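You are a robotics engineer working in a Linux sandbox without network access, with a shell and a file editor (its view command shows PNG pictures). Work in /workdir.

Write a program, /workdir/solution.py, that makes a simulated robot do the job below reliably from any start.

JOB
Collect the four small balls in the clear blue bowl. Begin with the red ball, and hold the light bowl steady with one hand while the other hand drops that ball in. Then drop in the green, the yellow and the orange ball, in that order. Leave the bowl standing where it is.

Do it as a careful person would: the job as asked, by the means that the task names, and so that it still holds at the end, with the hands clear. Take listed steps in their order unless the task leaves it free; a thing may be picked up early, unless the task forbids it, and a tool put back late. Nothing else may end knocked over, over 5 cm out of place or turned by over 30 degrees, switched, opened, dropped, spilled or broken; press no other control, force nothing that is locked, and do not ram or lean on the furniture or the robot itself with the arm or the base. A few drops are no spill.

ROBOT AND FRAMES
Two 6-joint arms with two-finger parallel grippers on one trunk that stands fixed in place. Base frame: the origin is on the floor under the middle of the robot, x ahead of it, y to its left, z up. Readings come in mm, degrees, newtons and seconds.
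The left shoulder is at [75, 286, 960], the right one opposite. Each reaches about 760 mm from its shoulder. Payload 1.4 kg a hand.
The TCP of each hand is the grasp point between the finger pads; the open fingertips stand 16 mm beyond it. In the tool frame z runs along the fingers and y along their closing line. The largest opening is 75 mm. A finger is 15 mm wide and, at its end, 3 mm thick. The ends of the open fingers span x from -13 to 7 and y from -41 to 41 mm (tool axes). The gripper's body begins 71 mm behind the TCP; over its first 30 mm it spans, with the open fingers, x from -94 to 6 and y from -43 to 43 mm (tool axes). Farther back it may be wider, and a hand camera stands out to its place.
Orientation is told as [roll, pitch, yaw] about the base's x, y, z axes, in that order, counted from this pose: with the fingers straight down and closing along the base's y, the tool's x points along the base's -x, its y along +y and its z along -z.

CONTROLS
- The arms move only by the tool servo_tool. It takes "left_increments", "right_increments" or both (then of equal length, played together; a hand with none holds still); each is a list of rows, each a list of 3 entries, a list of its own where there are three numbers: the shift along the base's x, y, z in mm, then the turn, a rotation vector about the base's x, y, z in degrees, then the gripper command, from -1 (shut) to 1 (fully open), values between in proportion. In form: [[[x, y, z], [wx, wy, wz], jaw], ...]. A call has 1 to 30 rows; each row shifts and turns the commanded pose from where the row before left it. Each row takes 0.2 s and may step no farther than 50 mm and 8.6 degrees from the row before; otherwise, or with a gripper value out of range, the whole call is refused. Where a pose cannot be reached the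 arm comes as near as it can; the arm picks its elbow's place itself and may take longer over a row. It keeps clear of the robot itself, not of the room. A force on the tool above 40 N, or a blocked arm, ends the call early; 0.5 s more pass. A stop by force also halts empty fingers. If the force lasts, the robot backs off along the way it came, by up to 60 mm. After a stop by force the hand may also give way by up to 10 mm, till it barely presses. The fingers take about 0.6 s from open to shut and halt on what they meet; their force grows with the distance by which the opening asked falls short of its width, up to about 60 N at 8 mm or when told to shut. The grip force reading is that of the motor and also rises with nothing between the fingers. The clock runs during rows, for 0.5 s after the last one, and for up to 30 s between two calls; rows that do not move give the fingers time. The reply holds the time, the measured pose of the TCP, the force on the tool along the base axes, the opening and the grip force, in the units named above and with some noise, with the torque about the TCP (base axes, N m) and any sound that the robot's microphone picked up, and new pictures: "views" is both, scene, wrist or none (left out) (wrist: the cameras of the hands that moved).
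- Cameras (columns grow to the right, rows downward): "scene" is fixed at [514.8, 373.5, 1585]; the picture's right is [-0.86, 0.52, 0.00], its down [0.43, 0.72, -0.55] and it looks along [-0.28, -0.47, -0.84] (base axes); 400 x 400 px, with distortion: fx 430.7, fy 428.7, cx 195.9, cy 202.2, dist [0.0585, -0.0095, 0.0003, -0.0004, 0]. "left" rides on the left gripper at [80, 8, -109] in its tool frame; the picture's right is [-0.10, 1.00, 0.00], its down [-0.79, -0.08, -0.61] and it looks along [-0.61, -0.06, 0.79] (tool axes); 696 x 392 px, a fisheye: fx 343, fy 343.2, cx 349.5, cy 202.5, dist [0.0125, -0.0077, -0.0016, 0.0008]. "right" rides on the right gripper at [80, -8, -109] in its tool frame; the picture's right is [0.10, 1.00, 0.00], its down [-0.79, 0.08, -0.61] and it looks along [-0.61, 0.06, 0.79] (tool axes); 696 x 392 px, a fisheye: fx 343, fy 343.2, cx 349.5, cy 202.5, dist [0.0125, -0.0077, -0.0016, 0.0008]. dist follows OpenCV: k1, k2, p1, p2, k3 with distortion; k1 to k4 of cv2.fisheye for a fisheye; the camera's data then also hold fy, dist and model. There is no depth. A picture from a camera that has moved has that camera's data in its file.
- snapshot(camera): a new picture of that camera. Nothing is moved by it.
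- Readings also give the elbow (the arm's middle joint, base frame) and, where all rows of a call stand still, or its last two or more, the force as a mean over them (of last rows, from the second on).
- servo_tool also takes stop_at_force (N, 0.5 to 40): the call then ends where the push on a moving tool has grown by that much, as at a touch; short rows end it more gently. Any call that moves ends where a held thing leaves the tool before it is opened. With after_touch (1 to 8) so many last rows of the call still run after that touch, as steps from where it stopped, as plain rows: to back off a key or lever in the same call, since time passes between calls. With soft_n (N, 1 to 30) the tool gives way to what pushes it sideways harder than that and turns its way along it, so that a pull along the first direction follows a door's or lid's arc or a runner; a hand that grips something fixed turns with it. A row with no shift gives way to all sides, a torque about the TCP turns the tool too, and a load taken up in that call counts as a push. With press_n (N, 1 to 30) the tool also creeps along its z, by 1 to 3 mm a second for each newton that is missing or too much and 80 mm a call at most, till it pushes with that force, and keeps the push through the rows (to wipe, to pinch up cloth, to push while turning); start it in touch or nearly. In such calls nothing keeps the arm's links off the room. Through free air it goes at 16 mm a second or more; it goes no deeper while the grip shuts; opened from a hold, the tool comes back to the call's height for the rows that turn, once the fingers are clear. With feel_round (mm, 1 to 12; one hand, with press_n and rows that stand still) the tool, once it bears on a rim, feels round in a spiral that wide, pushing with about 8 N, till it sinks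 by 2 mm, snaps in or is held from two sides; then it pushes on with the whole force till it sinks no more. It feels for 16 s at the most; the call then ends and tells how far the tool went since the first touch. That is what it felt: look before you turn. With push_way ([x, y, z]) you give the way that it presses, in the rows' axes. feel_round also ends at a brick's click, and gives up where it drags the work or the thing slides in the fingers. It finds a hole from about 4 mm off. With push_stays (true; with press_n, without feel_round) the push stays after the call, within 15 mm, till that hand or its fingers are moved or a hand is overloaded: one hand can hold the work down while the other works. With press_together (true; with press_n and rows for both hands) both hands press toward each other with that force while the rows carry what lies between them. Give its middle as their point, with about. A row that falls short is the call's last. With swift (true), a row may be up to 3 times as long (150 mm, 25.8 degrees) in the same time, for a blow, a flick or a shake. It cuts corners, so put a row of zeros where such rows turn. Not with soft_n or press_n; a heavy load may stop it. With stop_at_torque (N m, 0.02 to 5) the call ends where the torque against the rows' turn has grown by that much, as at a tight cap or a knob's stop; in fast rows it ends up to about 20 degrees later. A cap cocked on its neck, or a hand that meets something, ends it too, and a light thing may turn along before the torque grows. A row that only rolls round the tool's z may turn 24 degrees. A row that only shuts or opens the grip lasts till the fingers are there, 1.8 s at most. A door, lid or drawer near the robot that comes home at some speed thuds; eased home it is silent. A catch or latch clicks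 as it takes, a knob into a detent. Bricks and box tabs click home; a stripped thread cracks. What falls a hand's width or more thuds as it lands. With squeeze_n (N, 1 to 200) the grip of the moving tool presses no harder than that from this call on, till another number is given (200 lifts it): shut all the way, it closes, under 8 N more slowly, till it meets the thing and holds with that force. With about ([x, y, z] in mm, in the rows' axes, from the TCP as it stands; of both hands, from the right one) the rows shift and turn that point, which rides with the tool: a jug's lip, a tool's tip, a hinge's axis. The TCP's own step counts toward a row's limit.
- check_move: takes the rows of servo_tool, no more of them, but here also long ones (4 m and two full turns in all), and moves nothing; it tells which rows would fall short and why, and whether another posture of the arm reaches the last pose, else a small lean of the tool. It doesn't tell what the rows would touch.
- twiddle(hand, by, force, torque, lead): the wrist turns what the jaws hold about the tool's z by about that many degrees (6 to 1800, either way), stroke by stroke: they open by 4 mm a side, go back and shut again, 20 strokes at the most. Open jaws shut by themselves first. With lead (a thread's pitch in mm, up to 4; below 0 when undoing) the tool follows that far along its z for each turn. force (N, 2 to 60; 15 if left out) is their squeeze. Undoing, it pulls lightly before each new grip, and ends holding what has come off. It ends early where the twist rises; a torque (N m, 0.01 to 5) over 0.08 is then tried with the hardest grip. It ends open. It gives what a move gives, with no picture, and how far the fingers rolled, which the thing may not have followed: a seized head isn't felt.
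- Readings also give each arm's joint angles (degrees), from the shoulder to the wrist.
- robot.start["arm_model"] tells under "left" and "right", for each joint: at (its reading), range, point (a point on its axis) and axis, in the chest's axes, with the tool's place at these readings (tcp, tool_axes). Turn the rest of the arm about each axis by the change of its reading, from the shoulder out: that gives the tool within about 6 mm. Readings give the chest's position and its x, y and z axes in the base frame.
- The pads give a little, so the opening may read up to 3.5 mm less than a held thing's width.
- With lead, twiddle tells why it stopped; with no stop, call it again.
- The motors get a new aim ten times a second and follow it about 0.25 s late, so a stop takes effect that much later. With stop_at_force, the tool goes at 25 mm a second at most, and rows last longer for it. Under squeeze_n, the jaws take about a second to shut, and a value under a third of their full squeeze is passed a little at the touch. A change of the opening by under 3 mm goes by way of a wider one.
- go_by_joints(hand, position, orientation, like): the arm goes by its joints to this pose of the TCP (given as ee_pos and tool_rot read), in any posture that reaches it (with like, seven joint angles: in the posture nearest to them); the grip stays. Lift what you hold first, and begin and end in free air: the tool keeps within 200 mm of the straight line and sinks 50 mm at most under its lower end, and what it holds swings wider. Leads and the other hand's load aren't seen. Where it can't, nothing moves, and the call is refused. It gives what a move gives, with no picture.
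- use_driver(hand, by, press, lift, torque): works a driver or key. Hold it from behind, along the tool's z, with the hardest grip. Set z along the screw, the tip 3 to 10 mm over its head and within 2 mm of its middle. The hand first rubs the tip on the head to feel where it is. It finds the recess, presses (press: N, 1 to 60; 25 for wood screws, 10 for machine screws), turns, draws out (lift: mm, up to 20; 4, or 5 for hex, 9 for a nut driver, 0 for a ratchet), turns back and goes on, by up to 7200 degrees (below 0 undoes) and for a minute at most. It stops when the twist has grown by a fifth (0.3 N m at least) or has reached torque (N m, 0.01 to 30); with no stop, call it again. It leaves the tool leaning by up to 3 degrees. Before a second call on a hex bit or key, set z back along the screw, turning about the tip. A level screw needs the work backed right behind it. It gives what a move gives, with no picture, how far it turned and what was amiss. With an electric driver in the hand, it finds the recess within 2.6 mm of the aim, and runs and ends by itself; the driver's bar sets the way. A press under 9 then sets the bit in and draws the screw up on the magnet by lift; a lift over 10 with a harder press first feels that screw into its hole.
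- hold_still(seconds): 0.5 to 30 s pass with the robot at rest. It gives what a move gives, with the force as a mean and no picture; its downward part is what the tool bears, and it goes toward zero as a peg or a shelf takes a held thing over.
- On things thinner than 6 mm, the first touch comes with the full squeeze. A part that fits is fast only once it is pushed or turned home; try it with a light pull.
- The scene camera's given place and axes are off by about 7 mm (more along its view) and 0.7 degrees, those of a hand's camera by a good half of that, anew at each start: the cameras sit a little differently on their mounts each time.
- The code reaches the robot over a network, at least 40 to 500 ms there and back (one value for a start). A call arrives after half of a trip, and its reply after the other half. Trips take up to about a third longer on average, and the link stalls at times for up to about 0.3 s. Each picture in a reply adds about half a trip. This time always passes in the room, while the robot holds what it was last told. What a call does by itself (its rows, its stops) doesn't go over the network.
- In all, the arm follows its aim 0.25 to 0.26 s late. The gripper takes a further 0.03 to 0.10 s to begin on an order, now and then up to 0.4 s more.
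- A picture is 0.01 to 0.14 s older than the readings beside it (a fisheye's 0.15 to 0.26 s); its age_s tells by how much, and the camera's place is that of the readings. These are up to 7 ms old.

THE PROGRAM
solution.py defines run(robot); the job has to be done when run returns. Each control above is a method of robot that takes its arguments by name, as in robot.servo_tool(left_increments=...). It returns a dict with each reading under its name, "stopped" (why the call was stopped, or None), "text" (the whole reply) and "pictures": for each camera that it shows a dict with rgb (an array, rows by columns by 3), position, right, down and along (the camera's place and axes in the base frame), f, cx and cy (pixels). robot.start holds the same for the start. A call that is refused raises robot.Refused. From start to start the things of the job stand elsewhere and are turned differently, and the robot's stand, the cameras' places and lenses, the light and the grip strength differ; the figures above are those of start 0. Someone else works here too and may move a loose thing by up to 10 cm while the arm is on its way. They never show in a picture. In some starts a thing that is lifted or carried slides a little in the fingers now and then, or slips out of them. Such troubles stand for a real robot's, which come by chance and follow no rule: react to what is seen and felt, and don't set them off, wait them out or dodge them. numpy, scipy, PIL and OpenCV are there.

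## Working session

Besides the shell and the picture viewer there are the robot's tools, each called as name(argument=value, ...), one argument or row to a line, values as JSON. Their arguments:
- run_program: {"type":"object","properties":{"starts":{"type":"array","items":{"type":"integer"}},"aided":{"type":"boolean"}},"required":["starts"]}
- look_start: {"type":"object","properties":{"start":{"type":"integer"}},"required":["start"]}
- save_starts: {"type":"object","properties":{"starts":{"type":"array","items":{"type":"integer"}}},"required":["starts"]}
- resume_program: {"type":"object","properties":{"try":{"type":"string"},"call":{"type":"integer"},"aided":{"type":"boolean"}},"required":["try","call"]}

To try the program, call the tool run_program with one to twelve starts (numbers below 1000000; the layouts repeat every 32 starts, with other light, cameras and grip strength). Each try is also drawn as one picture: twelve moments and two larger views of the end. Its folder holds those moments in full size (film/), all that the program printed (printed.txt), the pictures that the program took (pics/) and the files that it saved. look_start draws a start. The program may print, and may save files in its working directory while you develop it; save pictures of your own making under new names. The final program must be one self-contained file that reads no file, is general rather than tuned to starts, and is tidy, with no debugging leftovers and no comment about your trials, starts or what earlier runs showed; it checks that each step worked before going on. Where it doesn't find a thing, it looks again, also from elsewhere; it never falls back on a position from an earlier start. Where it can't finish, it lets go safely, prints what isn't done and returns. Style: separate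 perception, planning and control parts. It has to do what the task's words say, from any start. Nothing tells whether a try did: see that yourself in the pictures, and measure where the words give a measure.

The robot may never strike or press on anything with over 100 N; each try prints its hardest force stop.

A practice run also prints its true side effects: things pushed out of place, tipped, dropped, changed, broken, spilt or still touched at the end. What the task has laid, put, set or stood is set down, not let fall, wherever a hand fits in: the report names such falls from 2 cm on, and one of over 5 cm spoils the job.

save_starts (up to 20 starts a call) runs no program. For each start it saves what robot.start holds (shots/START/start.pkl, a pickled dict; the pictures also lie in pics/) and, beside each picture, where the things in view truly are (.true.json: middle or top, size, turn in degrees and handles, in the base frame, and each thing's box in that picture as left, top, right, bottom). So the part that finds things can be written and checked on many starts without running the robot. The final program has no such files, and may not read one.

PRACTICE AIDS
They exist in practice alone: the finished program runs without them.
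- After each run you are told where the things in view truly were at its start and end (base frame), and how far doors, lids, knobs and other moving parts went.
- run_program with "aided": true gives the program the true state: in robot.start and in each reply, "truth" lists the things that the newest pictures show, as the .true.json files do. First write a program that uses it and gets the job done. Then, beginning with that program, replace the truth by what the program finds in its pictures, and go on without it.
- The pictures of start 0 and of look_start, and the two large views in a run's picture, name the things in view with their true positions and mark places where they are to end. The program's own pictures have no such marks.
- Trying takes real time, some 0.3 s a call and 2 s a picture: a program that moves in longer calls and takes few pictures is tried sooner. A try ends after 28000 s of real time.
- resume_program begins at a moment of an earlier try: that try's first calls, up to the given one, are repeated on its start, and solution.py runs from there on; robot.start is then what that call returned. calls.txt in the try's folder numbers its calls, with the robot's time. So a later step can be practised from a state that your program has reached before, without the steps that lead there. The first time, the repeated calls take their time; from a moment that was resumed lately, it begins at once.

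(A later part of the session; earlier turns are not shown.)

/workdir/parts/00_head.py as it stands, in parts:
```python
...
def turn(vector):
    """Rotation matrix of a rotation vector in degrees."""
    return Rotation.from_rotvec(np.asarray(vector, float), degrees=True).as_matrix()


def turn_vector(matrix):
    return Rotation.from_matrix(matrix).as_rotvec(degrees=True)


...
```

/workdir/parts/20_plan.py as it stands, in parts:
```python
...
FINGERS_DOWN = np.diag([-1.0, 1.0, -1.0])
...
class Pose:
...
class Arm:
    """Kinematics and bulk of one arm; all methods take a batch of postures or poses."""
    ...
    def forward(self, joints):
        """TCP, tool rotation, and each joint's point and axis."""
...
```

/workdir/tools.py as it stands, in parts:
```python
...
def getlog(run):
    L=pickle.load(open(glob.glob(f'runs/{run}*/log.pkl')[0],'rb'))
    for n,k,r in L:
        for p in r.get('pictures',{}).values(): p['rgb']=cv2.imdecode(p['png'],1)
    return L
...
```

View /workdir/view/a.png

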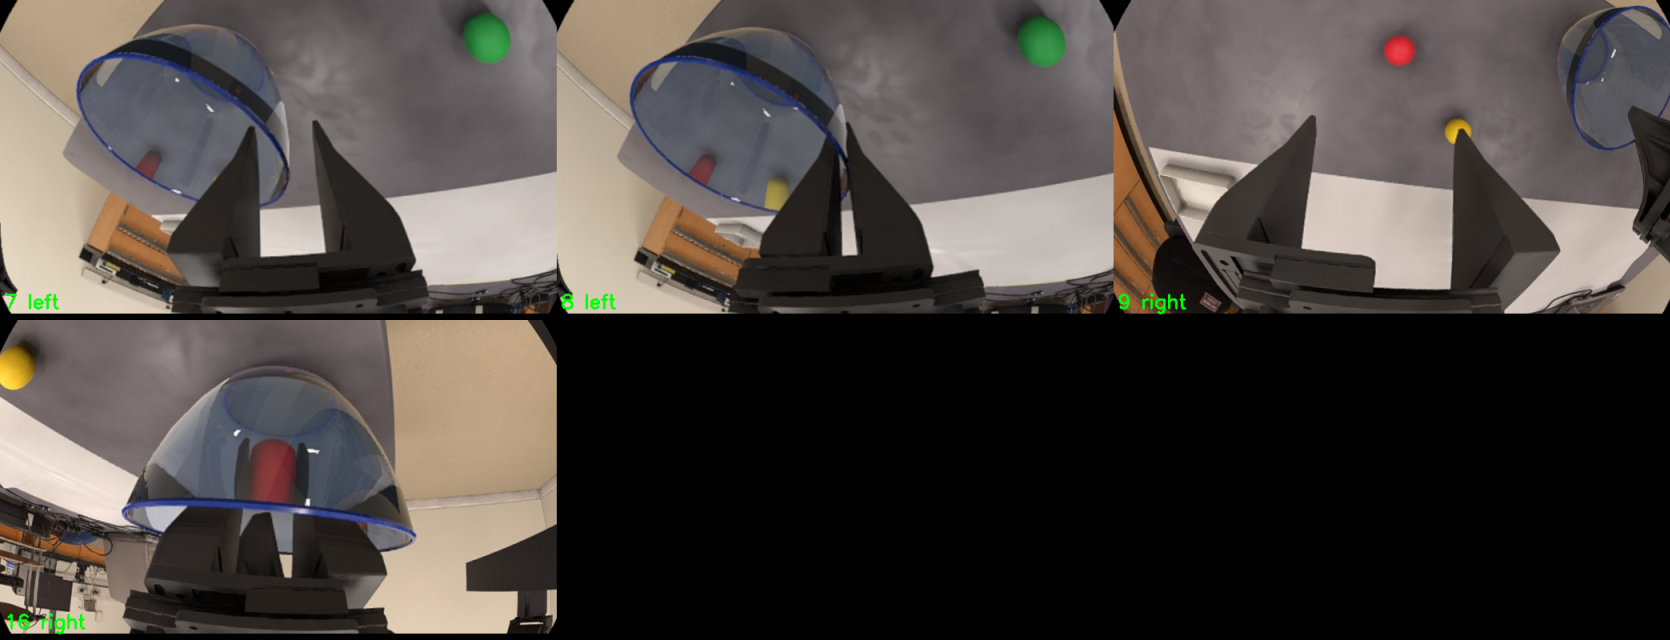

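run_program(
  starts=[1,2,3,4,5,6,7,8,9,10,11,12],
  aided=true,
)

```text
start 1: the program ran to its end; ended at 164 s after 54 calls; force stops 0; side effects: none; picture: runs/005_start1/film.png
truly, at the start (base frame, mm): ball middle [357.0, -227.0, 753.0], turned 4.0 degrees; bowl middle [353.0, -81.0, 778.0], turned 166.0 degrees; ball middle [393.0, 147.0, 753.0], turned -93.0 degrees; ball middle [312.0, -243.0, 753.0], turned 98.0 degrees; ball middle [316.0, 265.0, 753.0], turned -75.0 degrees
truly, at the end (base frame, mm): ball middle [363.0, -102.0, 757.0], turned -13.0 degrees; bowl middle [353.0, -79.0, 778.0], turned 166.0 degrees; ball middle [337.0, -62.0, 757.0], turned -166.0 degrees; ball middle [378.0, -80.0, 757.0], turned -138.0 degrees; ball middle [349.0, -83.0, 768.0], turned -104.0 degrees; ball tray middle [575.0, -485.0, 753.0], turned -90.0 degrees
    4 left bowl 0.9 [-12.1   0.2  99.9]
    5 left bowl 0.45 [-5.3  3.9 64.4]
    6 left bowl 0 [-3.8 -0.9 27.3]
    7 left bowl 0 [0.6 3.6 2.7]
    8 left bowl 0 [-0.1  0.9 -0.5]
    9 left held None [-0.7  3.  -3. ]
    10 right red 0.45 [ -2.8  10.5 108.4]
    11 right red 0.13 [ 4.1  1.8 52.7]
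    12 right red 0 [ 0.3  0.5 16.1]
    13 right red 0 [-0.3  0.7 -0.1]
    16 right drop None [-2.   0.9 -1.5]
    23 left green 0.45 [ -0.8  -0.7 113.6]
    24 left green 0.13 [ 4.5 -6.3 56.4]
    25 left green 0 [ 1.2 -2.7 15.8]
    26 left green 0 [-0.1 -0.4 -0.6]
    29 left drop None [-6.8 -8.  -7.9]
    34 right yellow 0.45 [  0.2  11.1 112.2]
    35 right yellow 0.13 [ 1.2  1.2 51.5]
    36 right yellow 0 [-1.4  0.8 16.8]
    37 right yellow 0 [ 1.3  1.  -0.5]
    40 right drop None [-5.4 12.3 -6.9]
    45 left orange 0.45 [  1.3  -0.4 114.4]
    46 left orange 0.13 [ 0.9 -0.8 49.6]
    47 left orange 0 [ 2.4  0.4 14.6]
    48 left orange 0 [-0.7 -0.3 -1. ]
    51 left drop None [ -8.6 -13.2  -7. ]
All four balls are in the bowl.

start 2: the program ran to its end; ended at 163 s after 56 calls; force stops 0; side effects: none; picture: runs/005_start2/film.png
truly, at the start (base frame, mm): ball middle [396.0, -157.0, 753.0], turned -33.0 degrees; bowl middle [361.0, 86.0, 778.0], turned 22.0 degrees; ball middle [527.0, 138.0, 753.0], turned -114.0 degrees; ball middle [445.0, -259.0, 753.0], turned -78.0 degrees; ball middle [443.0, 259.0, 753.0], turned 86.0 degrees
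truly, at the end (base frame, mm): ball middle [380.0, 104.0, 757.0], turned -36.0 degrees; bowl middle [362.0, 87.0, 778.0], turned 24.0 degrees; ball middle [337.0, 91.0, 757.0], turned -38.0 degrees; ball middle [370.0, 63.0, 757.0], turned 160.0 degrees; ball middle [355.0, 110.0, 757.0], turned 23.0 degrees; ball tray middle [625.0, -485.0, 753.0], turned -90.0 degrees
    4 left bowl 0.9 [-6.7 13.2 89.6]
    5 left bowl 0.45 [-7.6  4.5 53.5]
    6 left bowl 0 [-1.1 -1.4 32.3]
    7 left bowl 0 [4.6 1.8 7.5]
    8 left bowl 0 [ 0.7  0.3 -2.5]
    9 left held None [-0.8  2.9 -4.4]
    10 right red 0.45 [ -8.4  13.7 109.2]
    11 right red 0.13 [ 3.6 -0.1 54.5]
    12 right red 0 [ 2.6 -2.4 15.1]
    13 right red 0 [-0.5 -2.7 -1.7]
    16 right drop None [-13.5  21.6  -4.2]
    23 left green 0.45 [ 10.8 -19.1 113.9]
    24 left green 0.13 [12.2  0.8 49.8]
    25 left green 0 [ 6.   1.3 11.9]
    26 left green 0 [-0.9  1.3 -2. ]
    27 left green 0 [-0.7  1.3 -2.1]
    30 left drop None [ -7.6 -19.6   5.9]
    35 right yellow 0.45 [ -7.3   8.  108.6]
    36 right yellow 0.13 [ 1.6 -0.1 52.6]
    37 right yellow 0 [ 2.5 -2.  16. ]
    38 right yellow 0 [ 1.8 -2.3  0.2]
    41 right drop None [-13.9  20.6 -12. ]
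    46 left orange 0.45 [ -9.6  -7.  110.4]
    47 left orange 0.13 [ 3.8 -0.8 54. ]
    48 left orange 0 [ 4.7  0.3 15.7]
    49 left orange 0 [ 0.8  1.3 -0.7]
    53 left drop None [1.3 6.7 1.4]
All four balls are in the bowl.

start 3: the program ran to its end; ended at 182 s after 56 calls; force stops 0; side effects: none; picture: runs/005_start3/film.png
truly, at the start (base frame, mm): ball middle [560.0, -191.0, 753.0], turned 76.0 degrees; bowl middle [471.0, -43.0, 778.0], turned 65.0 degrees; ball middle [506.0, 97.0, 753.0], turned 107.0 degrees; ball middle [391.0, -173.0, 753.0], turned 160.0 degrees; ball middle [394.0, 96.0, 753.0], turned 165.0 degrees
truly, at the end (base frame, mm): ball middle [452.0, -61.0, 757.0], turned 137.0 degrees; bowl middle [471.0, -44.0, 778.0], turned 66.0 degrees; ball middle [480.0, -21.0, 757.0], turned 117.0 degrees; ball middle [453.0, -27.0, 757.0], turned -157.0 degrees; ball middle [482.0, -48.0, 757.0], turned 110.0 degrees
    4 left bowl 0.9 [ 19.9   6.7 107.5]
    5 left bowl 0.45 [ 8.3 -0.2 67.2]
    6 left bowl 0 [ 2.9 -1.6 30.7]
    7 left bowl 0 [-1.7 -3.3 -0.8]
    8 left bowl 0 [-0.6 -2.2 -3.2]
    9 left bowl 0 [ 0.  -0.1 -2.4]
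    10 left held None [-1.1  2.  -3. ]
    11 right red 0.45 [ 34.8   0.9 109.1]
    12 right red 0.13 [-6.6 -3.5 41.4]
    13 right red 0 [ 7.4 -2.  22.4]
    14 right red 0 [-2.1 -2.   0.3]
    17 right drop None [  1.6  -6.5 -13.9]
    24 left green 0.45 [ 26.4  11.9 113.1]
    25 left green 0.13 [12.5 -5.7 55. ]
    26 left green 0 [ 1.7 -6.2 16.4]
    27 left green 0 [-1.1 -1.7 -0.6]
    30 left drop None [ 0.3  4.5 -4.6]
    35 right yellow 0.45 [  4.7  -6.6 107.1]
    36 right yellow 0.13 [-0.1 -1.7 54.3]
    37 right yellow 0 [-4.8 -0.8 12.2]
    38 right yellow 0 [-6.5  0.4 -1.4]
    39 right yellow 0 [ 2.7  1.1 -1.7]
    42 right drop None [-11.7  -5.1  -7.2]
    47 left orange 0.45 [ -0.6   8.  102. ]
    48 left orange 0.13 [ 1.2  3.  55.6]
    49 left orange 0 [-0.4 -1.4 14.5]
    50 left orange 0 [ 0.1 -3.4 -0.2]
    53 left drop None [-1.1  3.  -9.7]
All four balls are in the bowl.

start 4: the program ran to its end; ended at 166 s after 53 calls; force stops 0; side effects: none; picture: runs/005_start4/film.png
truly, at the start (base frame, mm): ball middle [504.0, -156.0, 753.0], turned -175.0 degrees; bowl middle [349.0, 88.0, 778.0], turned 167.0 degrees; ball middle [424.0, 269.0, 753.0], turned 161.0 degrees; ball middle [321.0, -262.0, 753.0], turned 118.0 degrees; ball middle [486.0, 302.0, 753.0], turned 78.0 degrees; ball tray middle [625.0, -485.0, 753.0], turned -90.0 degrees
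truly, at the end (base frame, mm): ball middle [367.0, 101.0, 757.0], turned -48.0 degrees; bowl middle [350.0, 87.0, 778.0], turned 169.0 degrees; ball middle [332.0, 72.0, 757.0], turned 142.0 degrees; ball middle [336.0, 104.0, 757.0], turned -120.0 degrees; ball middle [366.0, 75.0, 757.0], turned 49.0 degrees; ball tray middle [625.0, -485.0, 753.0], turned -90.0 degrees
    4 left bowl 0.9 [-12.9  10.9  88.8]
    5 left bowl 0.45 [-8.5  7.7 64.4]
    6 left bowl 0 [-1.  -2.2 31.6]
    7 left bowl 0 [ 3.2  1.  -0.5]
    8 left held None [-0.7  2.9 -2.3]
    9 right red 0.45 [ 14.6  12.  112. ]
    10 right red 0.13 [10.5  1.3 48.6]
    11 right red 0 [ 7.4 -0.3 18.2]
    12 right red 0 [ 0.2 -1.9 -1.1]
    15 right drop None [-13.6   5.5   2.2]
    22 left green 0.45 [  3.3   8.4 117.1]
    23 left green 0.13 [ 5.1 -0.1 47.9]
    24 left green 0 [ 3.9  0.4 19. ]
    25 left green 0 [0.5 0.3 0.1]
    28 left drop None [-8.3 -8.  -3.4]
    33 right yellow 0.45 [ -0.8  12.2 113.4]
    34 right yellow 0.13 [ 3.5 -0.9 49.5]
    35 right yellow 0 [-0.5 -1.1 13.3]
    36 right yellow 0 [ 0.9 -1.6  1.4]
    39 right drop None [-10.9  13.3  -6.3]
    44 left orange 0.45 [ -5.4  -6.9 114.1]
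    45 left orange 0.13 [ 3.  -1.3 52.8]
    46 left orange 0 [ 0.5  0.  14.4]
    47 left orange 0 [ 0.5  0.6 -1.2]
    50 left drop None [-5.4 -7.6 -3.5]
All four balls are in the bowl.

start 5: the program ran to its end; ended at 160 s after 55 calls; force stops 0; side effects: none; picture: runs/005_start5/film.png
truly, at the start (base frame, mm): ball middle [406.0, -181.0, 753.0], turned -24.0 degrees; bowl middle [429.0, -59.0, 778.0], turned -76.0 degrees; ball middle [489.0, 71.0, 753.0], turned 173.0 degrees; ball middle [440.0, -370.0, 753.0], turned -10.0 degrees; ball middle [528.0, 215.0, 753.0], turned -63.0 degrees
truly, at the end (base frame, mm): ball middle [430.0, -32.0, 757.0], turned -33.0 degrees; bowl middle [429.0, -58.0, 778.0], turned -77.0 degrees; ball middle [432.0, -83.0, 757.0], turned -160.0 degrees; ball middle [443.0, -57.0, 757.0], turned 74.0 degrees; ball middle [408.0, -47.0, 757.0], turned 40.0 degrees
    4 left bowl 0.9 [30.4  8.7 88.2]
    5 left bowl 0.45 [23.7  9.4 60.1]
    6 left bowl 0 [12.4  0.2 29.6]
    7 left bowl 0 [ 1.1 -0.8 -0.1]
    8 left held None [-0.6  2.7 -3.6]
    9 right red 0.45 [  5.9   1.5 116.2]
    10 right red 0.13 [ 3.  -0.4 52.1]
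    11 right red 0 [-1.8  0.4 16. ]
    12 right red 0 [-4.   2.6 -1.4]
    13 right red 0 [-3.9  2.6 -1.4]
    14 right red 0 [-3.3  2.1 -1.7]
    17 right drop None [-7.8  1.6 -6.5]
    24 left green 0.45 [ 20.1   2.8 120.7]
    25 left green 0.13 [10.9  1.2 48.6]
    26 left green 0 [ 7.   2.2 17.6]
    27 left green 0 [-0.   1.  -0.1]
    30 left drop None [-1.6 -9.6 -2.7]
    35 right yellow 0.45 [  3.5   4.2 112.9]
    36 right yellow 0.13 [ 2.6  0.8 54. ]
    37 right yellow 0 [-0.9 -2.1 13.8]
    38 right yellow 0 [-0.4 -2.1  0.6]
    41 right drop None [ -5.3   0.9 -13.7]
    46 left orange 0.45 [ 13.8   0.6 111.1]
    47 left orange 0.13 [ 9.5  2.4 50.6]
    48 left orange 0 [ 6.7  3.6 16.7]
    49 left orange 0 [-0.3  2.3 -1.6]
    52 left drop None [-3.  -5.  -2.1]
All four balls are in the bowl.

start 6: the program ran to its end; ended at 189 s after 65 calls; force stops 0; side effects: none; picture: runs/005_start6/film.png
truly, at the start (base frame, mm): ball middle [588.0, -178.0, 753.0], turned -21.0 degrees; bowl middle [378.0, -33.0, 778.0], turned -29.0 degrees; ball middle [416.0, 194.0, 753.0], turned 147.0 degrees; ball middle [617.0, -283.0, 753.0], turned 107.0 degrees; ball middle [476.0, 110.0, 753.0], turned 82.0 degrees
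truly, at the end (base frame, mm): ball middle [401.0, -33.0, 757.0], turned -33.0 degrees; bowl middle [375.0, -30.0, 778.0], turned -32.0 degrees; ball middle [350.0, -32.0, 757.0], turned 57.0 degrees; ball middle [382.0, -5.0, 757.0], turned -127.0 degrees; ball middle [375.0, -34.0, 763.0], turned 55.0 degrees
truly, parts that move: laptop enter key slides from 0 (shut) to 2 (open) mm: -0 at the start, -0 to -0 on the way, -0 at the end; laptop power button slides from 0 (shut) to 1 (open) mm: -0 at the start, -0 to -0 on the way, -0 at the end
    4 left bowl 0.9 [-26.3  -6.7  80.5]
    5 left bowl 0.45 [-8.3  0.6 64.7]
    6 left bowl 0 [-3.9  1.4 31.4]
    7 left bowl 0 [-0.8  3.1 -0.8]
    8 left bowl 0 [-1.2  0.5 -2.3]
    9 left held None [ 0.8  3.5 -3. ]
    10 right red 0.45 [ 17.9   6.9 100.7]
    11 right red 0.13 [22.2  4.  52.9]
    12 right red 0 [13.4  1.1 14. ]
    13 right red 0 [ 2.  -0.8 -3.7]
    14 right red 0 [ 1.5 -0.6 -3.7]
    15 right red 0 [ 1.4 -0.7 -3.6]
    16 right red None [-6.4 -1.8 -1.1]
Trying again: the right hand does not settle at the red.
    20 right red 0.45 [58.9 -0.6 79.1]
    21 right red 0.13 [15.6 -2.3 32.1]
    22 right red 0 [17.   0.9 20.9]
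    23 right red 0 [3.2 1.3 1.2]
    24 right red 0 [ 0.5  1.6 -1.2]
    27 right drop None [-13.3  19.4   1.3]
    34 left green 0.45 [  8.6  -3.6 112.1]
    35 left green 0.13 [ 4.2 -3.4 57.7]
    36 left green 0 [ 2.3 -0.2 17.6]
    37 left green 0 [ 1.1  0.2 -0.4]
    40 left drop None [-19.7  -2.5  -9.3]
    45 right yellow 0.45 [47.9 -3.3 96.4]
    46 right yellow 0.13 [29.3 -3.2 42. ]
    47 right yellow 0 [12.1 -3.1 10.4]
    48 right yellow 0 [ 1.4  0.3 -1. ]
    51 right drop None [ 0.1 21.3 -4. ]
    56 left orange 0.45 [ 22.5  -3.8 108.2]
    57 left orange 0.13 [10.5 -2.9 51.8]
    58 left orange 0 [ 1.8  1.4 12.4]
    59 left orange 0 [-2.2  0.8 -1.5]
    62 left drop None [-11.6   0.1 -12.8]
All four balls are in the bowl.

start 7: the program ran to its end; ended at 233 s after 84 calls; force stops 0; side effects: none; picture: runs/005_start7/film.png
truly, at the start (base frame, mm): ball middle [392.0, 85.0, 753.0], turned -55.0 degrees; bowl middle [231.0, 202.0, 778.0], turned 100.0 degrees; ball middle [83.0, 499.0, 753.0], turned 84.0 degrees; ball middle [320.0, 94.0, 753.0], turned 135.0 degrees; ball middle [247.0, 398.0, 753.0], turned -48.0 degrees
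truly, at the end (base frame, mm): ball middle [384.0, 88.0, 753.0], turned -55.0 degrees; bowl middle [241.0, 224.0, 778.0], turned 98.0 degrees; ball middle [83.0, 499.0, 753.0], turned 84.0 degrees; ball middle [320.0, 94.0, 753.0], turned 135.0 degrees; ball middle [247.0, 398.0, 753.0], turned -48.0 degrees; plastic table sheet middle [548.0, 477.0, 741.0], its own corners [[33.0, 686.0, 740.0], [768.0, -53.0, 740.0], [1084.0, 265.0, 740.0], [473.0, 878.0, 740.0]], 100% lying open; webcam plug middle [315.0, 866.0, 757.0], turned -35.0 degrees; depth camera plug middle [384.0, 859.0, 756.0], turned 55.0 degrees
    4 right bowl 0.9 [-20.1  11.9 100.4]
    5 right bowl 0.45 [-12.3  -7.3  63.5]
    6 right bowl 0 [-2.8 -3.9 31.1]
    7 right bowl 0 [-0.9  2.5 -2.1]
    8 right bowl 0 [ 0.3 -0.2 -1.1]
    9 right held None [-1.3 -3.2 -2.3]
    10 left red 0.45 [-54.  -28.3  92.4]
    11 left red 0.13 [-31.7  -8.3  39.6]
    12 left red 0 [-12.1  -0.8  10.2]
    13 left red 0 [-4.2  2.9 -0.3]
    14 left red 0 [-1.4  0.5 -0.5]
Trying again: the left hand has no free way.
  ! 16 {'heard': 'thud'}
    20 left red 0.45 [-60.4   0.4  92.7]
    21 left red 0.13 [-34.6   5.3  50.1]
    22 left red 0 [-12.5  -0.    9. ]
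    23 left red 0 [-3.7 -1.  -4.1]
    24 left red 0 [ 0.   0.1 -1.6]
Trying again: the left hand has no free way.
  ! 26 {'heard': 'thud'}
  ! 31 {'right hand out of reach, approached as far as the arm can': 'row 2 (row 2: the arm would meet the other arm; short by 16.0 mm and 0.0 degrees)'}
Trying again: the right hand fell 612 mm and 54 degrees short.
    36 right bowl 0.9 [-11.9  -9.7  97.6]
    37 right bowl 0.45 [-14.3  -3.1  62.1]
    38 right bowl 0 [-10.8  -5.4  38.4]
    39 right bowl 0 [-4.6 10.9  6.7]
    40 right bowl 0 [  7.3 -14.5  -5.3]
    41 right bowl 0 [-12.3  38.2   2. ]
    42 right bowl None [  6.4 -14.5   4.7]
Trying again: the right hand does not settle at the bowl.
    46 right bowl 0.9 [-11.6 -11.   98.3]
    47 right bowl 0.45 [-15.9  -3.5  61.1]
    48 right bowl 0 [-10.2  -4.9  39.9]
    49 right bowl 0 [ 0.   0.2 -1.8]
    50 right held None [ 0.4 -3.1 -2.5]
Trying again: the left hand has no free way.
    56 left bowl 0.9 [  7.6 -12.1 111.9]
    57 left bowl 0.45 [ 3.8  9.8 60.8]
    58 left bowl 0 [ 3.   3.9 32.1]
    59 left bowl 0 [-0.1  1.6  0.4]
    60 left bowl 0 [-3.  -7.1  9.4]
    61 left bowl 0 [ -0.3   6.3 -11.1]
    62 left bowl None [-0.9  3.7 -2.9]
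Trying again: the left hand does not settle at the bowl.
    67 right bowl 0.9 [-14.6  -4.3  97.2]
    68 right bowl 0.45 [-17.6  -6.6  61.6]
    69 right bowl 0 [-8.6 -4.5 32.8]
    70 right bowl 0 [ 0.8 -0.8 -1.1]
    71 right held None [ 0.5 -2.9 -2.9]
    72 left red 0.45 [-49.9 -28.5  99.5]
    73 left red 0.13 [-31.5  -8.7  38. ]
    74 left red 0 [-13.2  -1.5   8.9]
    75 left red 0 [-3.1 -0.8 -1.6]
    76 left red 0 [-0.7  0.4 -1.2]
Trying again: the left hand has no free way.
  ! 78 {'heard': 'thud'}
Stopping: the red ball could not be brought in.
Not in the bowl: red, green, yellow, orange.

start 8: the program ran to its end; ended at 164 s after 55 calls; force stops 0; side effects: none; picture: runs/005_start8/film.png
truly, at the start (base frame, mm): ball middle [527.0, -187.0, 753.0], turned 16.0 degrees; bowl middle [421.0, 53.0, 778.0], turned -59.0 degrees; ball middle [420.0, 240.0, 753.0], turned 25.0 degrees; ball middle [374.0, -142.0, 753.0], turned 3.0 degrees; ball middle [564.0, 146.0, 753.0], turned -126.0 degrees
truly, at the end (base frame, mm): ball middle [439.0, 43.0, 757.0], turned 172.0 degrees; bowl middle [419.0, 55.0, 778.0], turned -60.0 degrees; ball middle [398.0, 69.0, 757.0], turned 146.0 degrees; ball middle [429.0, 75.0, 757.0], turned 10.0 degrees; ball middle [415.0, 32.0, 757.0], turned 138.0 degrees
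    4 left bowl 0.9 [-11.7   8.9  90.1]
    5 left bowl 0.45 [-10.5   7.4  61.3]
    6 left bowl 0 [-1.2  0.1 33.6]
    7 left bowl 0 [ 2.  -1.7  1.5]
    8 left bowl 0 [-0.9 -1.2 -3.6]
    9 left held None [ 0.   2.7 -4.8]
    10 right red 0.45 [  9.4  12.5 111.2]
    11 right red 0.13 [14.3  1.7 53.8]
    12 right red 0 [ 5.7 -0.9 13.6]
    13 right red 0 [-0.4 -1.4 -1.8]
    16 right drop None [-13.9  17.2   0.5]
    23 left green 0.45 [ -1.1   5.6 115. ]
    24 left green 0.13 [ 2.2 -2.3 54.9]
    25 left green 0 [ 4.7 -1.2 15.5]
    26 left green 0 [ 1.3 -0.5  2.8]
    27 left green 0 [-0.4 -0.2 -0.5]
    30 left drop None [-10.3 -11.8 -10.7]
    35 right yellow 0.45 [ -8.7   9.4 110.3]
    36 right yellow 0.13 [ 5.2  3.1 53.2]
    37 right yellow 0 [ 1.7  0.9 15.5]
    38 right yellow 0 [ 0.8 -1.1  0.3]
    41 right drop None [-10.   19.   -4.9]
    46 left orange 0.45 [ 35.4  -8.3 105. ]
    47 left orange 0.13 [22.3 -1.9 50.5]
    48 left orange 0 [ 8.3  0.4 13.4]
    49 left orange 0 [-0.6  0.3 -0.6]
    52 left drop None [-12.5 -10.6  -6.4]
All four balls are in the bowl.

start 9: the program ran to its end; ended at 155 s after 55 calls; force stops 0; side effects: none; picture: runs/005_start9/film.png
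truly, at the start (base frame, mm): ball middle [466.0, -158.0, 753.0], turned -132.0 degrees; bowl middle [372.0, 80.0, 778.0], turned 18.0 degrees; ball middle [507.0, 276.0, 753.0], turned -103.0 degrees; ball middle [493.0, -298.0, 753.0], turned -105.0 degrees; ball middle [424.0, 354.0, 753.0], turned -16.0 degrees; ball tray middle [625.0, -485.0, 753.0], turned -90.0 degrees
truly, at the end (base frame, mm): ball middle [380.0, 106.0, 757.0], turned -171.0 degrees; bowl middle [372.0, 82.0, 778.0], turned 20.0 degrees; ball middle [361.0, 61.0, 757.0], turned 97.0 degrees; ball middle [390.0, 65.0, 757.0], turned 37.0 degrees; ball middle [353.0, 88.0, 757.0], turned -171.0 degrees; ball tray middle [625.0, -485.0, 753.0], turned -90.0 degrees
    4 left bowl 0.9 [-8.1  2.  95.5]
    5 left bowl 0.45 [-9.   1.2 64.7]
    6 left bowl 0 [-5.3 -0.4 31.4]
    7 left bowl 0 [-0.3 -1.  -0.5]
    8 left held None [-1.7  3.1 -2.5]
    9 right red 0.45 [ -0.8   2.7 105.6]
    10 right red 0.13 [ 2.6  1.6 53.2]
    11 right red 0 [-0.5  1.7 15.3]
    12 right red 0 [ 0.1 -1.5 -1.3]
    15 right drop None [-2.8 -4.4  5.7]
    22 left green 0.45 [ 27.2   0.1 114. ]
    23 left green 0.13 [12.  -4.1 48.8]
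    24 left green 0 [ 2.6 -4.4 12.3]
    25 left green 0 [ 2.7 -1.2  2.1]
    26 left green 0 [ 0.6 -0.5 -0.4]
    29 left drop None [-6.2 -2.7 -4.4]
    34 right yellow 0.45 [  3.7   4.  111.6]
    35 right yellow 0.13 [ 1.6  0.8 52.6]
    36 right yellow 0 [-1.1 -0.5 15. ]
    37 right yellow 0 [ 0.6 -0.8  0. ]
    40 right drop None [-6.1  5.2 -0.1]
    45 left orange 0.45 [  8.3  -3.  110.9]
    46 left orange 0.13 [ 4.7 -1.4 53.6]
    47 left orange 0 [-0.8 -0.6 15.9]
    48 left orange 0 [-1.7 -1.2 -2. ]
    49 left orange 0 [-1.5 -0.4 -2.2]
    52 left drop None [-6.1 -3.1 -3.1]
All four balls are in the bowl.

start 10: the program ran to its end; ended at 156 s after 55 calls; force stops 0; side effects: none; picture: runs/005_start10/film.png
truly, at the start (base frame, mm): ball middle [494.0, -319.0, 753.0], turned 135.0 degrees; bowl middle [514.0, -68.0, 778.0], turned 165.0 degrees; ball middle [433.0, 82.0, 753.0], turned 22.0 degrees; ball middle [394.0, -223.0, 753.0], turned 4.0 degrees; ball middle [455.0, 322.0, 753.0], turned -152.0 degrees
truly, at the end (base frame, mm): ball middle [506.0, -94.0, 757.0], turned 128.0 degrees; bowl middle [514.0, -69.0, 778.0], turned 165.0 degrees; ball middle [503.0, -46.0, 757.0], turned 56.0 degrees; ball middle [531.0, -84.0, 757.0], turned -90.0 degrees; ball middle [502.0, -70.0, 768.0], turned -6.0 degrees
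    4 left bowl 0.9 [17.   8.4 80.5]
    5 left bowl 0.45 [ 1.5 -1.  54. ]
    6 left bowl 0 [ 9.4  4.4 41.8]
    7 left bowl 0 [-1.   1.3  1.4]
    8 left held None [-0.6  2.1  1.4]
    9 right red 0.45 [  9.5   6.8 116. ]
    10 right red 0.13 [-0.8  0.7 54.2]
    11 right red 0 [-4.9 -0.  12. ]
    12 right red 0 [0.9 0.1 0.8]
    15 right drop None [-6.9  8.4 -8.4]
    22 left green 0.45 [  2.3   4.4 108.9]
    23 left green 0.13 [ 4.5 -0.7 62.7]
    24 left green 0 [ 0.8  0.  15.2]
    25 left green 0 [0.6 0.7 0.9]
    28 left drop None [ -4.6  -4.2 -11.7]
    33 right yellow 0.45 [  6.7  -1.2 110.8]
    34 right yellow 0.13 [-2.1  1.4 50. ]
    35 right yellow 0 [ 0.4  1.5 16.9]
    36 right yellow 0 [-0.5  1.2 -0.2]
    40 right drop None [-6.2 -5.9  5.4]
    45 left orange 0.45 [  2.5  15.4 113.7]
    46 left orange 0.13 [ 3.6  6.2 54.2]
    47 left orange 0 [ 1.9 -2.6 14.4]
    48 left orange 0 [-1.3 -2.2 -1.9]
    49 left orange 0 [-1.4 -1.7 -2. ]
    52 left drop None [-9.8 -2.5 -9.8]
All four balls are in the bowl.

start 11: the program ran to its end; ended at 175 s after 56 calls; force stops 0; side effects: none; picture: runs/005_start11/film.png
truly, at the start (base frame, mm): ball middle [456.0, -274.0, 753.0], turned 29.0 degrees; bowl middle [342.0, 32.0, 778.0], turned 79.0 degrees; ball middle [472.0, 4.0, 753.0], turned -31.0 degrees; ball middle [370.0, -190.0, 753.0], turned -126.0 degrees; ball middle [503.0, 185.0, 753.0], turned 120.0 degrees
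truly, at the end (base frame, mm): ball middle [365.0, 29.0, 757.0], turned -164.0 degrees; bowl middle [342.0, 36.0, 778.0], turned 78.0 degrees; ball middle [330.0, 14.0, 757.0], turned -72.0 degrees; ball middle [338.0, 59.0, 757.0], turned 81.0 degrees; ball middle [321.0, 39.0, 757.0], turned 86.0 degrees; ball tray middle [625.0, -535.0, 753.0], turned -90.0 degrees
    4 left bowl 0.9 [-14.4  13.1  95.8]
    5 left bowl 0.45 [-5.7  6.9 62.6]
    6 left bowl 0 [ 1.  -3.  31.2]
    7 left bowl 0 [ 0.   2.6 -2.8]
    8 left bowl 0 [-2.1  1.9 -2.7]
    9 left bowl 0 [-0.9  0.5 -1.8]
    10 left held None [ 0.4  2.6 -1.6]
    11 right red 0.45 [ -6.4   9.7 110.5]
    12 right red 0.13 [ 2.2  2.2 52.9]
    13 right red 0 [ 6.  -0.4 17.9]
    14 right red 0 [ 1.8 -0.2 -0. ]
    17 right drop None [-6.5 33.9  4. ]
    24 left green 0.45 [ -3.6 -16.3 122.3]
    25 left green 0.13 [10.4 -0.7 50.2]
    26 left green 0 [ 2.7 -0.8 12.2]
    27 left green 0 [ 3.5 -1.6  3. ]
    28 left green 0 [ 0.3 -0.2 -1.2]
    31 left drop None [ 1.7  2.6 10.5]
    36 right yellow 0.45 [ -6.2  15.9 111.3]
    37 right yellow 0.13 [ 4.9  0.9 53.6]
    38 right yellow 0 [ 2.5 -0.1 15.2]
    39 right yellow 0 [ 1.6 -0.  -0.2]
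    42 right drop None [-7.2 24.6 -5.6]
    47 left orange 0.45 [ 13.1 -20.1 114. ]
    48 left orange 0.13 [15.2 -1.3 51.8]
    49 left orange 0 [ 4.8 -0.3 13. ]
    50 left orange 0 [ 0.6 -0.  -1.5]
    53 left drop None [ -9.8 -23.8  -8.2]
All four balls are in the bowl.

start 12: the program ran to its end; ended at 185 s after 60 calls; force stops 0; side effects: none; picture: runs/005_start12/film.png
truly, at the start (base frame, mm): ball middle [437.0, -221.0, 753.0], turned -143.0 degrees; bowl middle [460.0, -7.0, 778.0], turned -94.0 degrees; ball middle [425.0, 112.0, 753.0], turned 24.0 degrees; ball middle [523.0, -315.0, 753.0], turned 171.0 degrees; ball middle [445.0, 350.0, 753.0], turned 76.0 degrees
truly, at the end (base frame, mm): ball middle [438.0, -21.0, 757.0], turned -45.0 degrees; bowl middle [460.0, -8.0, 778.0], turned -92.0 degrees; ball middle [483.0, -18.0, 757.0], turned -64.0 degrees; ball middle [448.0, 5.0, 757.0], turned 123.0 degrees; ball middle [460.0, -15.0, 770.0], turned 37.0 degrees
    4 left bowl 0.9 [25.2  3.5 91.8]
    5 left bowl 0.45 [19.3  2.7 50.6]
    6 left bowl 0 [12.2 -2.9 28.2]
    7 left bowl 0 [4.3 2.3 4.3]
    8 left bowl 0 [2.8 1.  2.1]
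Trying again: lost sight of the bowl.
    12 right red 0.45 [ 18.4   7.7 114.1]
    13 right red 0.13 [-1.  -0.3 55.7]
    14 right red 0 [-6.  -2.2 13.6]
    15 right red 0 [-2.4 -1.8 -0.3]
    18 right drop None [-17.1   4.5 -13.3]
    25 left green 0.45 [  3.6  -5.4 110. ]
    26 left green 0.13 [-0.4  4.5 59. ]
    27 left green 0 [-3.6  1.9 15.1]
    28 left green 0 [-1.6  3.8  2.4]
    29 left green 0 [ 0.2  2.1 -1. ]
    32 left drop None [ -1.9 -11.4  -2.6]
    37 right yellow 0.45 [ 23.7  14.3 116.2]
    38 right yellow 0.13 [ 8.7  1.3 51.2]
    39 right yellow 0 [-0.7 -0.8 15.6]
    40 right yellow 0 [-5.8 -1.6  0.2]
    41 right yellow 0 [-5.5 -1.5  0. ]
    42 right yellow 0 [ 4.4 -0.6 -2.4]
    43 right yellow None [ 3.8 -0.7 -2.4]
    46 right drop None [ -7.8   1.5 -13.7]
    51 left orange 0.45 [ -3.7   8.6 114. ]
    52 left orange 0.13 [ 2.9  5.  53.4]
    53 left orange 0 [ 3.   1.8 14.4]
    54 left orange 0 [ 0.7  0.2 -0.4]
    57 left drop None [-1.2 -7.1 -8.4]
All four balls are in the bowl.
```

```bash
cd /workdir; cat > ev7.py <<'E'
import os,time,sys,glob
from tools import *
exec(''.join(open(f).read() for f in sorted(glob.glob('parts/[012]*.py'))))
np.set_printoptions(suppress=True,linewidth=200,precision=2)
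def pose(r,h): return Pose(np.array(r[h+'_ee_pos']),Rotation.from_euler('xyz',r[h+'_tool_rot'],degrees=True).as_matrix()@FINGERS_DOWN)
run=sys.argv[1]; H=sys.argv[2]
L=getlog(run); d=L[0][2]
arm=Arm(d['arm_model'][H],d['chest position'],d['chest axes'])
cmd=pose(d,H); qp=np.array(d[H+'_joint angles']); qcp=qp
for i,(n,k,r) in enumerate(L):
    if H+'_increments' not in k: continue
    for s,w,j in k[H+'_increments']: cmd=Pose(cmd.position+s,turn(w)@cmd.rotation)
    q=np.array(r[H+'_joint angles']); p=pose(r,H); tcp,rot,pts,ax=arm.forward(q[None])
    J=np.concatenate([np.cross(ax[0],tcp[0]-pts[0]),ax[0]],1).T
    e=np.degrees(np.linalg.lstsq(J,np.r_[cmd.position-p.position,np.radians(turn_vector(cmd.rotation@p.rotation.T))],rcond=None)[0])
    m=[0,1,3,4,5,6]
    print(i,'fk',(tcp[0]-p.position).round(1),'cmd-p',(cmd.position-p.position).round(1),'dq',(q-qp)[m].round(1),'e',e[m].round(2)); qp=q
E
python3 ev7.py 005_start12 right; python3 ev7.py 005_start6 right | head -16
```

```text
2 fk [ 0.2 -0.3  0.1] cmd-p [-0.5  1.  -0.2] dq [ -4.9  -6.8  18.7 -26.1  -0.4  34.4] e [-0.08 -0.67  0.74 -0.57 -0.25  0.21]
9 fk [-0.3 -0.2 -0.3] cmd-p [0.4 0.5 0.3] dq [-0.1 -0.1  0.3  0.   0.   0. ] e [-0.04 -0.56  0.52 -0.56 -0.26  0.15]
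10 fk [-0.3 -0.2 -0.2] cmd-p [0.4 0.5 0.4] dq [0. 0. 0. 0. 0. 0.] e [-0.04 -0.56  0.5  -0.54 -0.26  0.15]
11 fk [-0.2  0.4 -0. ] cmd-p [-0.4 -0.8 -1.3] dq [ 50.9  39.3 -33.8   7.8  -0.8  -3.6] e [-0.01  0.33 -0.19  0.25  0.17 -0.22]
12 fk [-0.1  0.1 -0.2] cmd-p [-3.  -0.2 -5.8] dq [  1.1   1.8  11.8 -13.2   0.5   0.5] e [ 0.1   0.97 -0.02  0.15  0.11  0.1 ]
13 fk [-0.3 -0.1  0.1] cmd-p [-0.6 -0.6 -4.7] dq [ 0.1  5.9  0.7 -5.   0.2  0.4] e [-0.09  0.5   0.32 -0.72 -0.05 -0.09]
14 fk [0.2 0.5 0.1] cmd-p [ 0.5 -0.7 -4.3] dq [-0.2  2.  -0.2 -2.6 -0.1  0. ] e [-0.15  0.53  0.14 -0.76 -0.16 -0.36]
15 fk [ 0.6 -0.3  0.4] cmd-p [-0.5 -1.1 -3.8] dq [-0.1  0.   0.  -0.3  0.   0. ] e [-0.16  0.44  0.21 -0.54 -0.15 -0.47]
16 fk [ 0.4 -0.4 -0. ] cmd-p [ 3.4 -0.3  7.6] dq [ 0.  -8.8 -8.2 18.6  0.   0. ] e [-0.19 -1.16 -0.14 -0.09 -0.22 -0.5 ]
17 fk [ 0.  -0.   0.3] cmd-p [0.3 4.6 4.8] dq [ 16.8  -2.7   1.4 -23.6 -23.3 -38.3] e [ 0.38 -0.57  0.13 -0.63 -0.23  0.02]
18 fk [ 0.4 -0.1  0.2] cmd-p [-4.7  0.4 -6.2] dq [  1.1  10.6   3.8 -10.4  -1.1   1.4] e [ 0.14  0.54  0.57 -0.4  -0.56 -0.07]
19 fk [0.5 0.3 0.7] cmd-p [-4.7  0.9 -5.3] dq [ 0.   0.1 -0.1  0.1  0.  -0.2] e [ 0.18  0.39  0.66 -0.52 -0.55  0.21]
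20 fk [ 0.2 -0.2  0.6] cmd-p [0.8 3.3 9.4] dq [ 0.  -6.9 -6.9 15.5 -0.1  0.2] e [ 0.15 -1.03 -0.2   0.1  -0.45 -0.05]
21 fk [ 0.3 -0.2  0.1] cmd-p [-4.6  0.8 -0.6] dq [-68.5 -42.6  30.7  13.3  24.6  40. ] e [-0.33 -0.74  0.84  0.04  0.19 -0.11]
36 fk [0.2 0.1 0.5] cmd-p [-0.3 -1.4 -4.9] dq [ 35.7  47.1 -45.1   3.9  -0.5  -3. ] e [-0.15  0.36  0.49 -0.62 -0.01 -0.33]
37 fk [ 0.2 -0.5  0.4] cmd-p [-3.3  1.  -7. ] dq [  1.3   3.5   9.7 -13.6   0.    0.8] e [ 0.1   0.73  0.35 -0.14  0.01  0.2 ]
38 fk [ 0.7 -0.1  0.6] cmd-p [-2.8  0.9 -7.9] dq [ 0.2  4.3  1.  -4.6  0.   0.2] e [ 0.08  0.97  0.14 -0.27  0.03  0.39]
39 fk [ 0.3 -0.5  0. ] cmd-p [ 1.   0.3 -6.7] dq [-0.1  2.4 -0.3 -1.3  0.   0.3] e [ 0.01  0.99 -0.23 -0.73 -0.03  0.22]
40 fk [ 0.2 -0.6  0.4] cmd-p [ 6.3 -0.6 -6.1] dq [-0.1  0.5 -1.1  1.1  0.   0. ] e [-0.05  0.86 -0.18 -1.94 -0.01 -0.03]
41 fk [0.3 0.2 0.3] cmd-p [ 1.7 -0.9 -5. ] dq [ 0.   0.1 -0.1 -2.3  0.  -0.1] e [-0.09  0.59  0.1  -1.06 -0.01 -0.18]
42 fk [ 0.2 -0.2  0.2] cmd-p [-2.3 -1.1 -3.6] dq [-0.1  0.   0.   0.2  0.   0. ] e [-0.11  0.3   0.3  -0.17 -0.03 -0.4 ]
43 fk [ 0.5 -0.2  0.6] cmd-p [-1.8 -0.9 -3.6] dq [ 0.   0.  -0.1  0.2  0.  -0.3] e [-0.13  0.23  0.46 -0.45 -0.08 -0.12]
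44 fk [0.4 0.3 0.2] cmd-p [ 3.9 -1.4  9.5] dq [ 0.1 -7.4 -8.9 17.9  0.   0. ] e [-0.15 -0.85 -0.72  0.3  -0.03 -0.13]
45 fk [ 0.1 -0.4  0.1] cmd-p [ 1.2 -1.   4.8] dq [ 36.7  -6.2   5.7 -10.8   1.8   6.3] e [-0.11 -0.86  0.5  -0.39  0.26  0.17]
46 fk [-0.1  0.2  0.3] cmd-p [-3.3 -1.2 -7.9] dq [-0.1  7.5  3.2 -7.4 -1.4  0.9] e [-0.06  0.66  0.61 -0.45 -0.41  0.21]
47 fk [0.3 0.5 0.2] cmd-p [-2.5 -1.  -6. ] dq [ 0.   0.3 -0.1  0.  -0.1  0. ] e [-0.05  0.4   0.65 -0.52 -0.28  0.21]
48 fk [0.2 0.1 0.1] cmd-p [-0.2  1.4  8.2] dq [-0.1 -2.9 -8.3 12.9  0.  -0.1] e [ 0.02 -1.52  0.89 -0.56 -0.31  0.23]
49 fk [ 0.  -0.4  0.3] cmd-p [-4.6  3.  -1.3] dq [-74.6 -48.9  44.    3.8  -0.1  -4.5] e [-0.25 -1.12  1.36 -0.19 -0.36 -0.61]
2 fk [-0.1 -0.4  0.1] cmd-p [ 0.7 -0.6  1.3] dq [ -3.1  -6.4  20.3 -28.6  -0.8  36.5] e [ 0.06 -0.12 -0.16 -0.02  0.24  0.54]
9 fk [ 0.  -0.1  0.1] cmd-p [0.1 2.2 0.4] dq [ 52.7  58.7 -68.5   4.2  -0.3  -0.9] e [ 0.21  0.26 -0.58  0.33 -0.07 -0.07]
10 fk [0.1 0.1 0.3] cmd-p [ 1.   2.9 -7. ] dq [ 0.7  7.  -3.2 -4.1 -0.1 -0.1] e [ 0.27  1.99 -2.38  0.99 -0.03 -0.03]
11 fk [ 0.1  0.5 -0.1] cmd-p [-2.3  2.4 -9. ] dq [ 0.4  2.6  4.4 -6.8  0.   0.2] e [ 0.3   1.54 -1.13  0.59  0.02  0.1 ]
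12 fk [0.1 0.1 0.2] cmd-p [-2.8  1.4 -6.1] dq [ 0.2  0.3  4.  -3.4  0.2  0.1] e [ 0.21  0.4   0.54 -0.44  0.04  0.2 ]
13 fk [0.3 0.  0.7] cmd-p [-4.9  0.1 -3.8] dq [ 0.  -1.5  2.9 -2.3  0.1  0.1] e [ 0.1  -0.15  1.05 -0.1  -0.02  0.29]
14 fk [-0.3  0.3 -0.1] cmd-p [-6.9 -0.7 -1.4] dq [ 0.  -0.7  1.5 -1.1  0.   0. ] e [ 0.06 -0.04  0.11  1.53 -0.05  0.43]
15 fk [-0.3  0.3 -0. ] cmd-p [-1.3  0.5  1.6] dq [-0.1 -0.1 -0.1  2.2 -0.1  0.1] e [ 0.02  0.02 -0.49  0.87 -0.12  0.31]
16 fk [ 0.2  0.3 -0. ] cmd-p [ 0.2  0.7 -6.1] dq [  0.   -5.1 -16.6  21.2   0.    0. ] e [ 0.01  1.66 -1.9   1.04 -0.12  0.3 ]
17 fk [0.  0.4 0. ] cmd-p [ 0.4  0.9 -6. ] dq [0.  0.  0.  0.1 0.  0. ] e [ 0.02  1.79 -2.17  1.18 -0.12  0.31]
18 fk [-0.1  0.4  0. ] cmd-p [ 0.3  0.9 -6. ] dq [0. 0. 0. 0. 0. 0.] e [ 0.03  1.74 -2.07  1.13 -0.11  0.31]
19 fk [0.1 0.5 0.6] cmd-p [-1.1 -1.5 -0.4] dq [ -0.2  -8.4  21.7 -23.7  -0.3   0.1] e [-0.2  -0.16  0.33  0.04 -0.28 -0.15]
20 fk [-0.5  0.3 -0.5] cmd-p [ 1.3 -1.7  6.3] dq [  0.    0.3  12.6 -12.2  -0.1  -0.4] e [-0.29 -1.11  0.84 -0.62 -0.3  -0.13]
21 fk [0.5 0.3 0.4] cmd-p [-1.3 -1.9 -5.2] dq [-0.4  0.2  2.7 -5.3 -0.3  0. ] e [-0.17  0.34  0.52 -0.56 -0.07 -0.12]
22 fk [ 0.1 -0.4  0.4] cmd-p [-1.4 -0.6 -7.3] dq [-0.1  2.2  1.6 -2.9  0.  -0.1] e [ 0.03  0.89 -0.1  -0.19  0.14 -0.13]
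23 fk [ 0.  -0.   0.5] cmd-p [-2.2 -0.5 -6.2] dq [ 0.2  0.3  0.2 -0.2  0.2  0.1] e [ 0.09  0.61  0.17 -0.19  0.27 -0.07]
```

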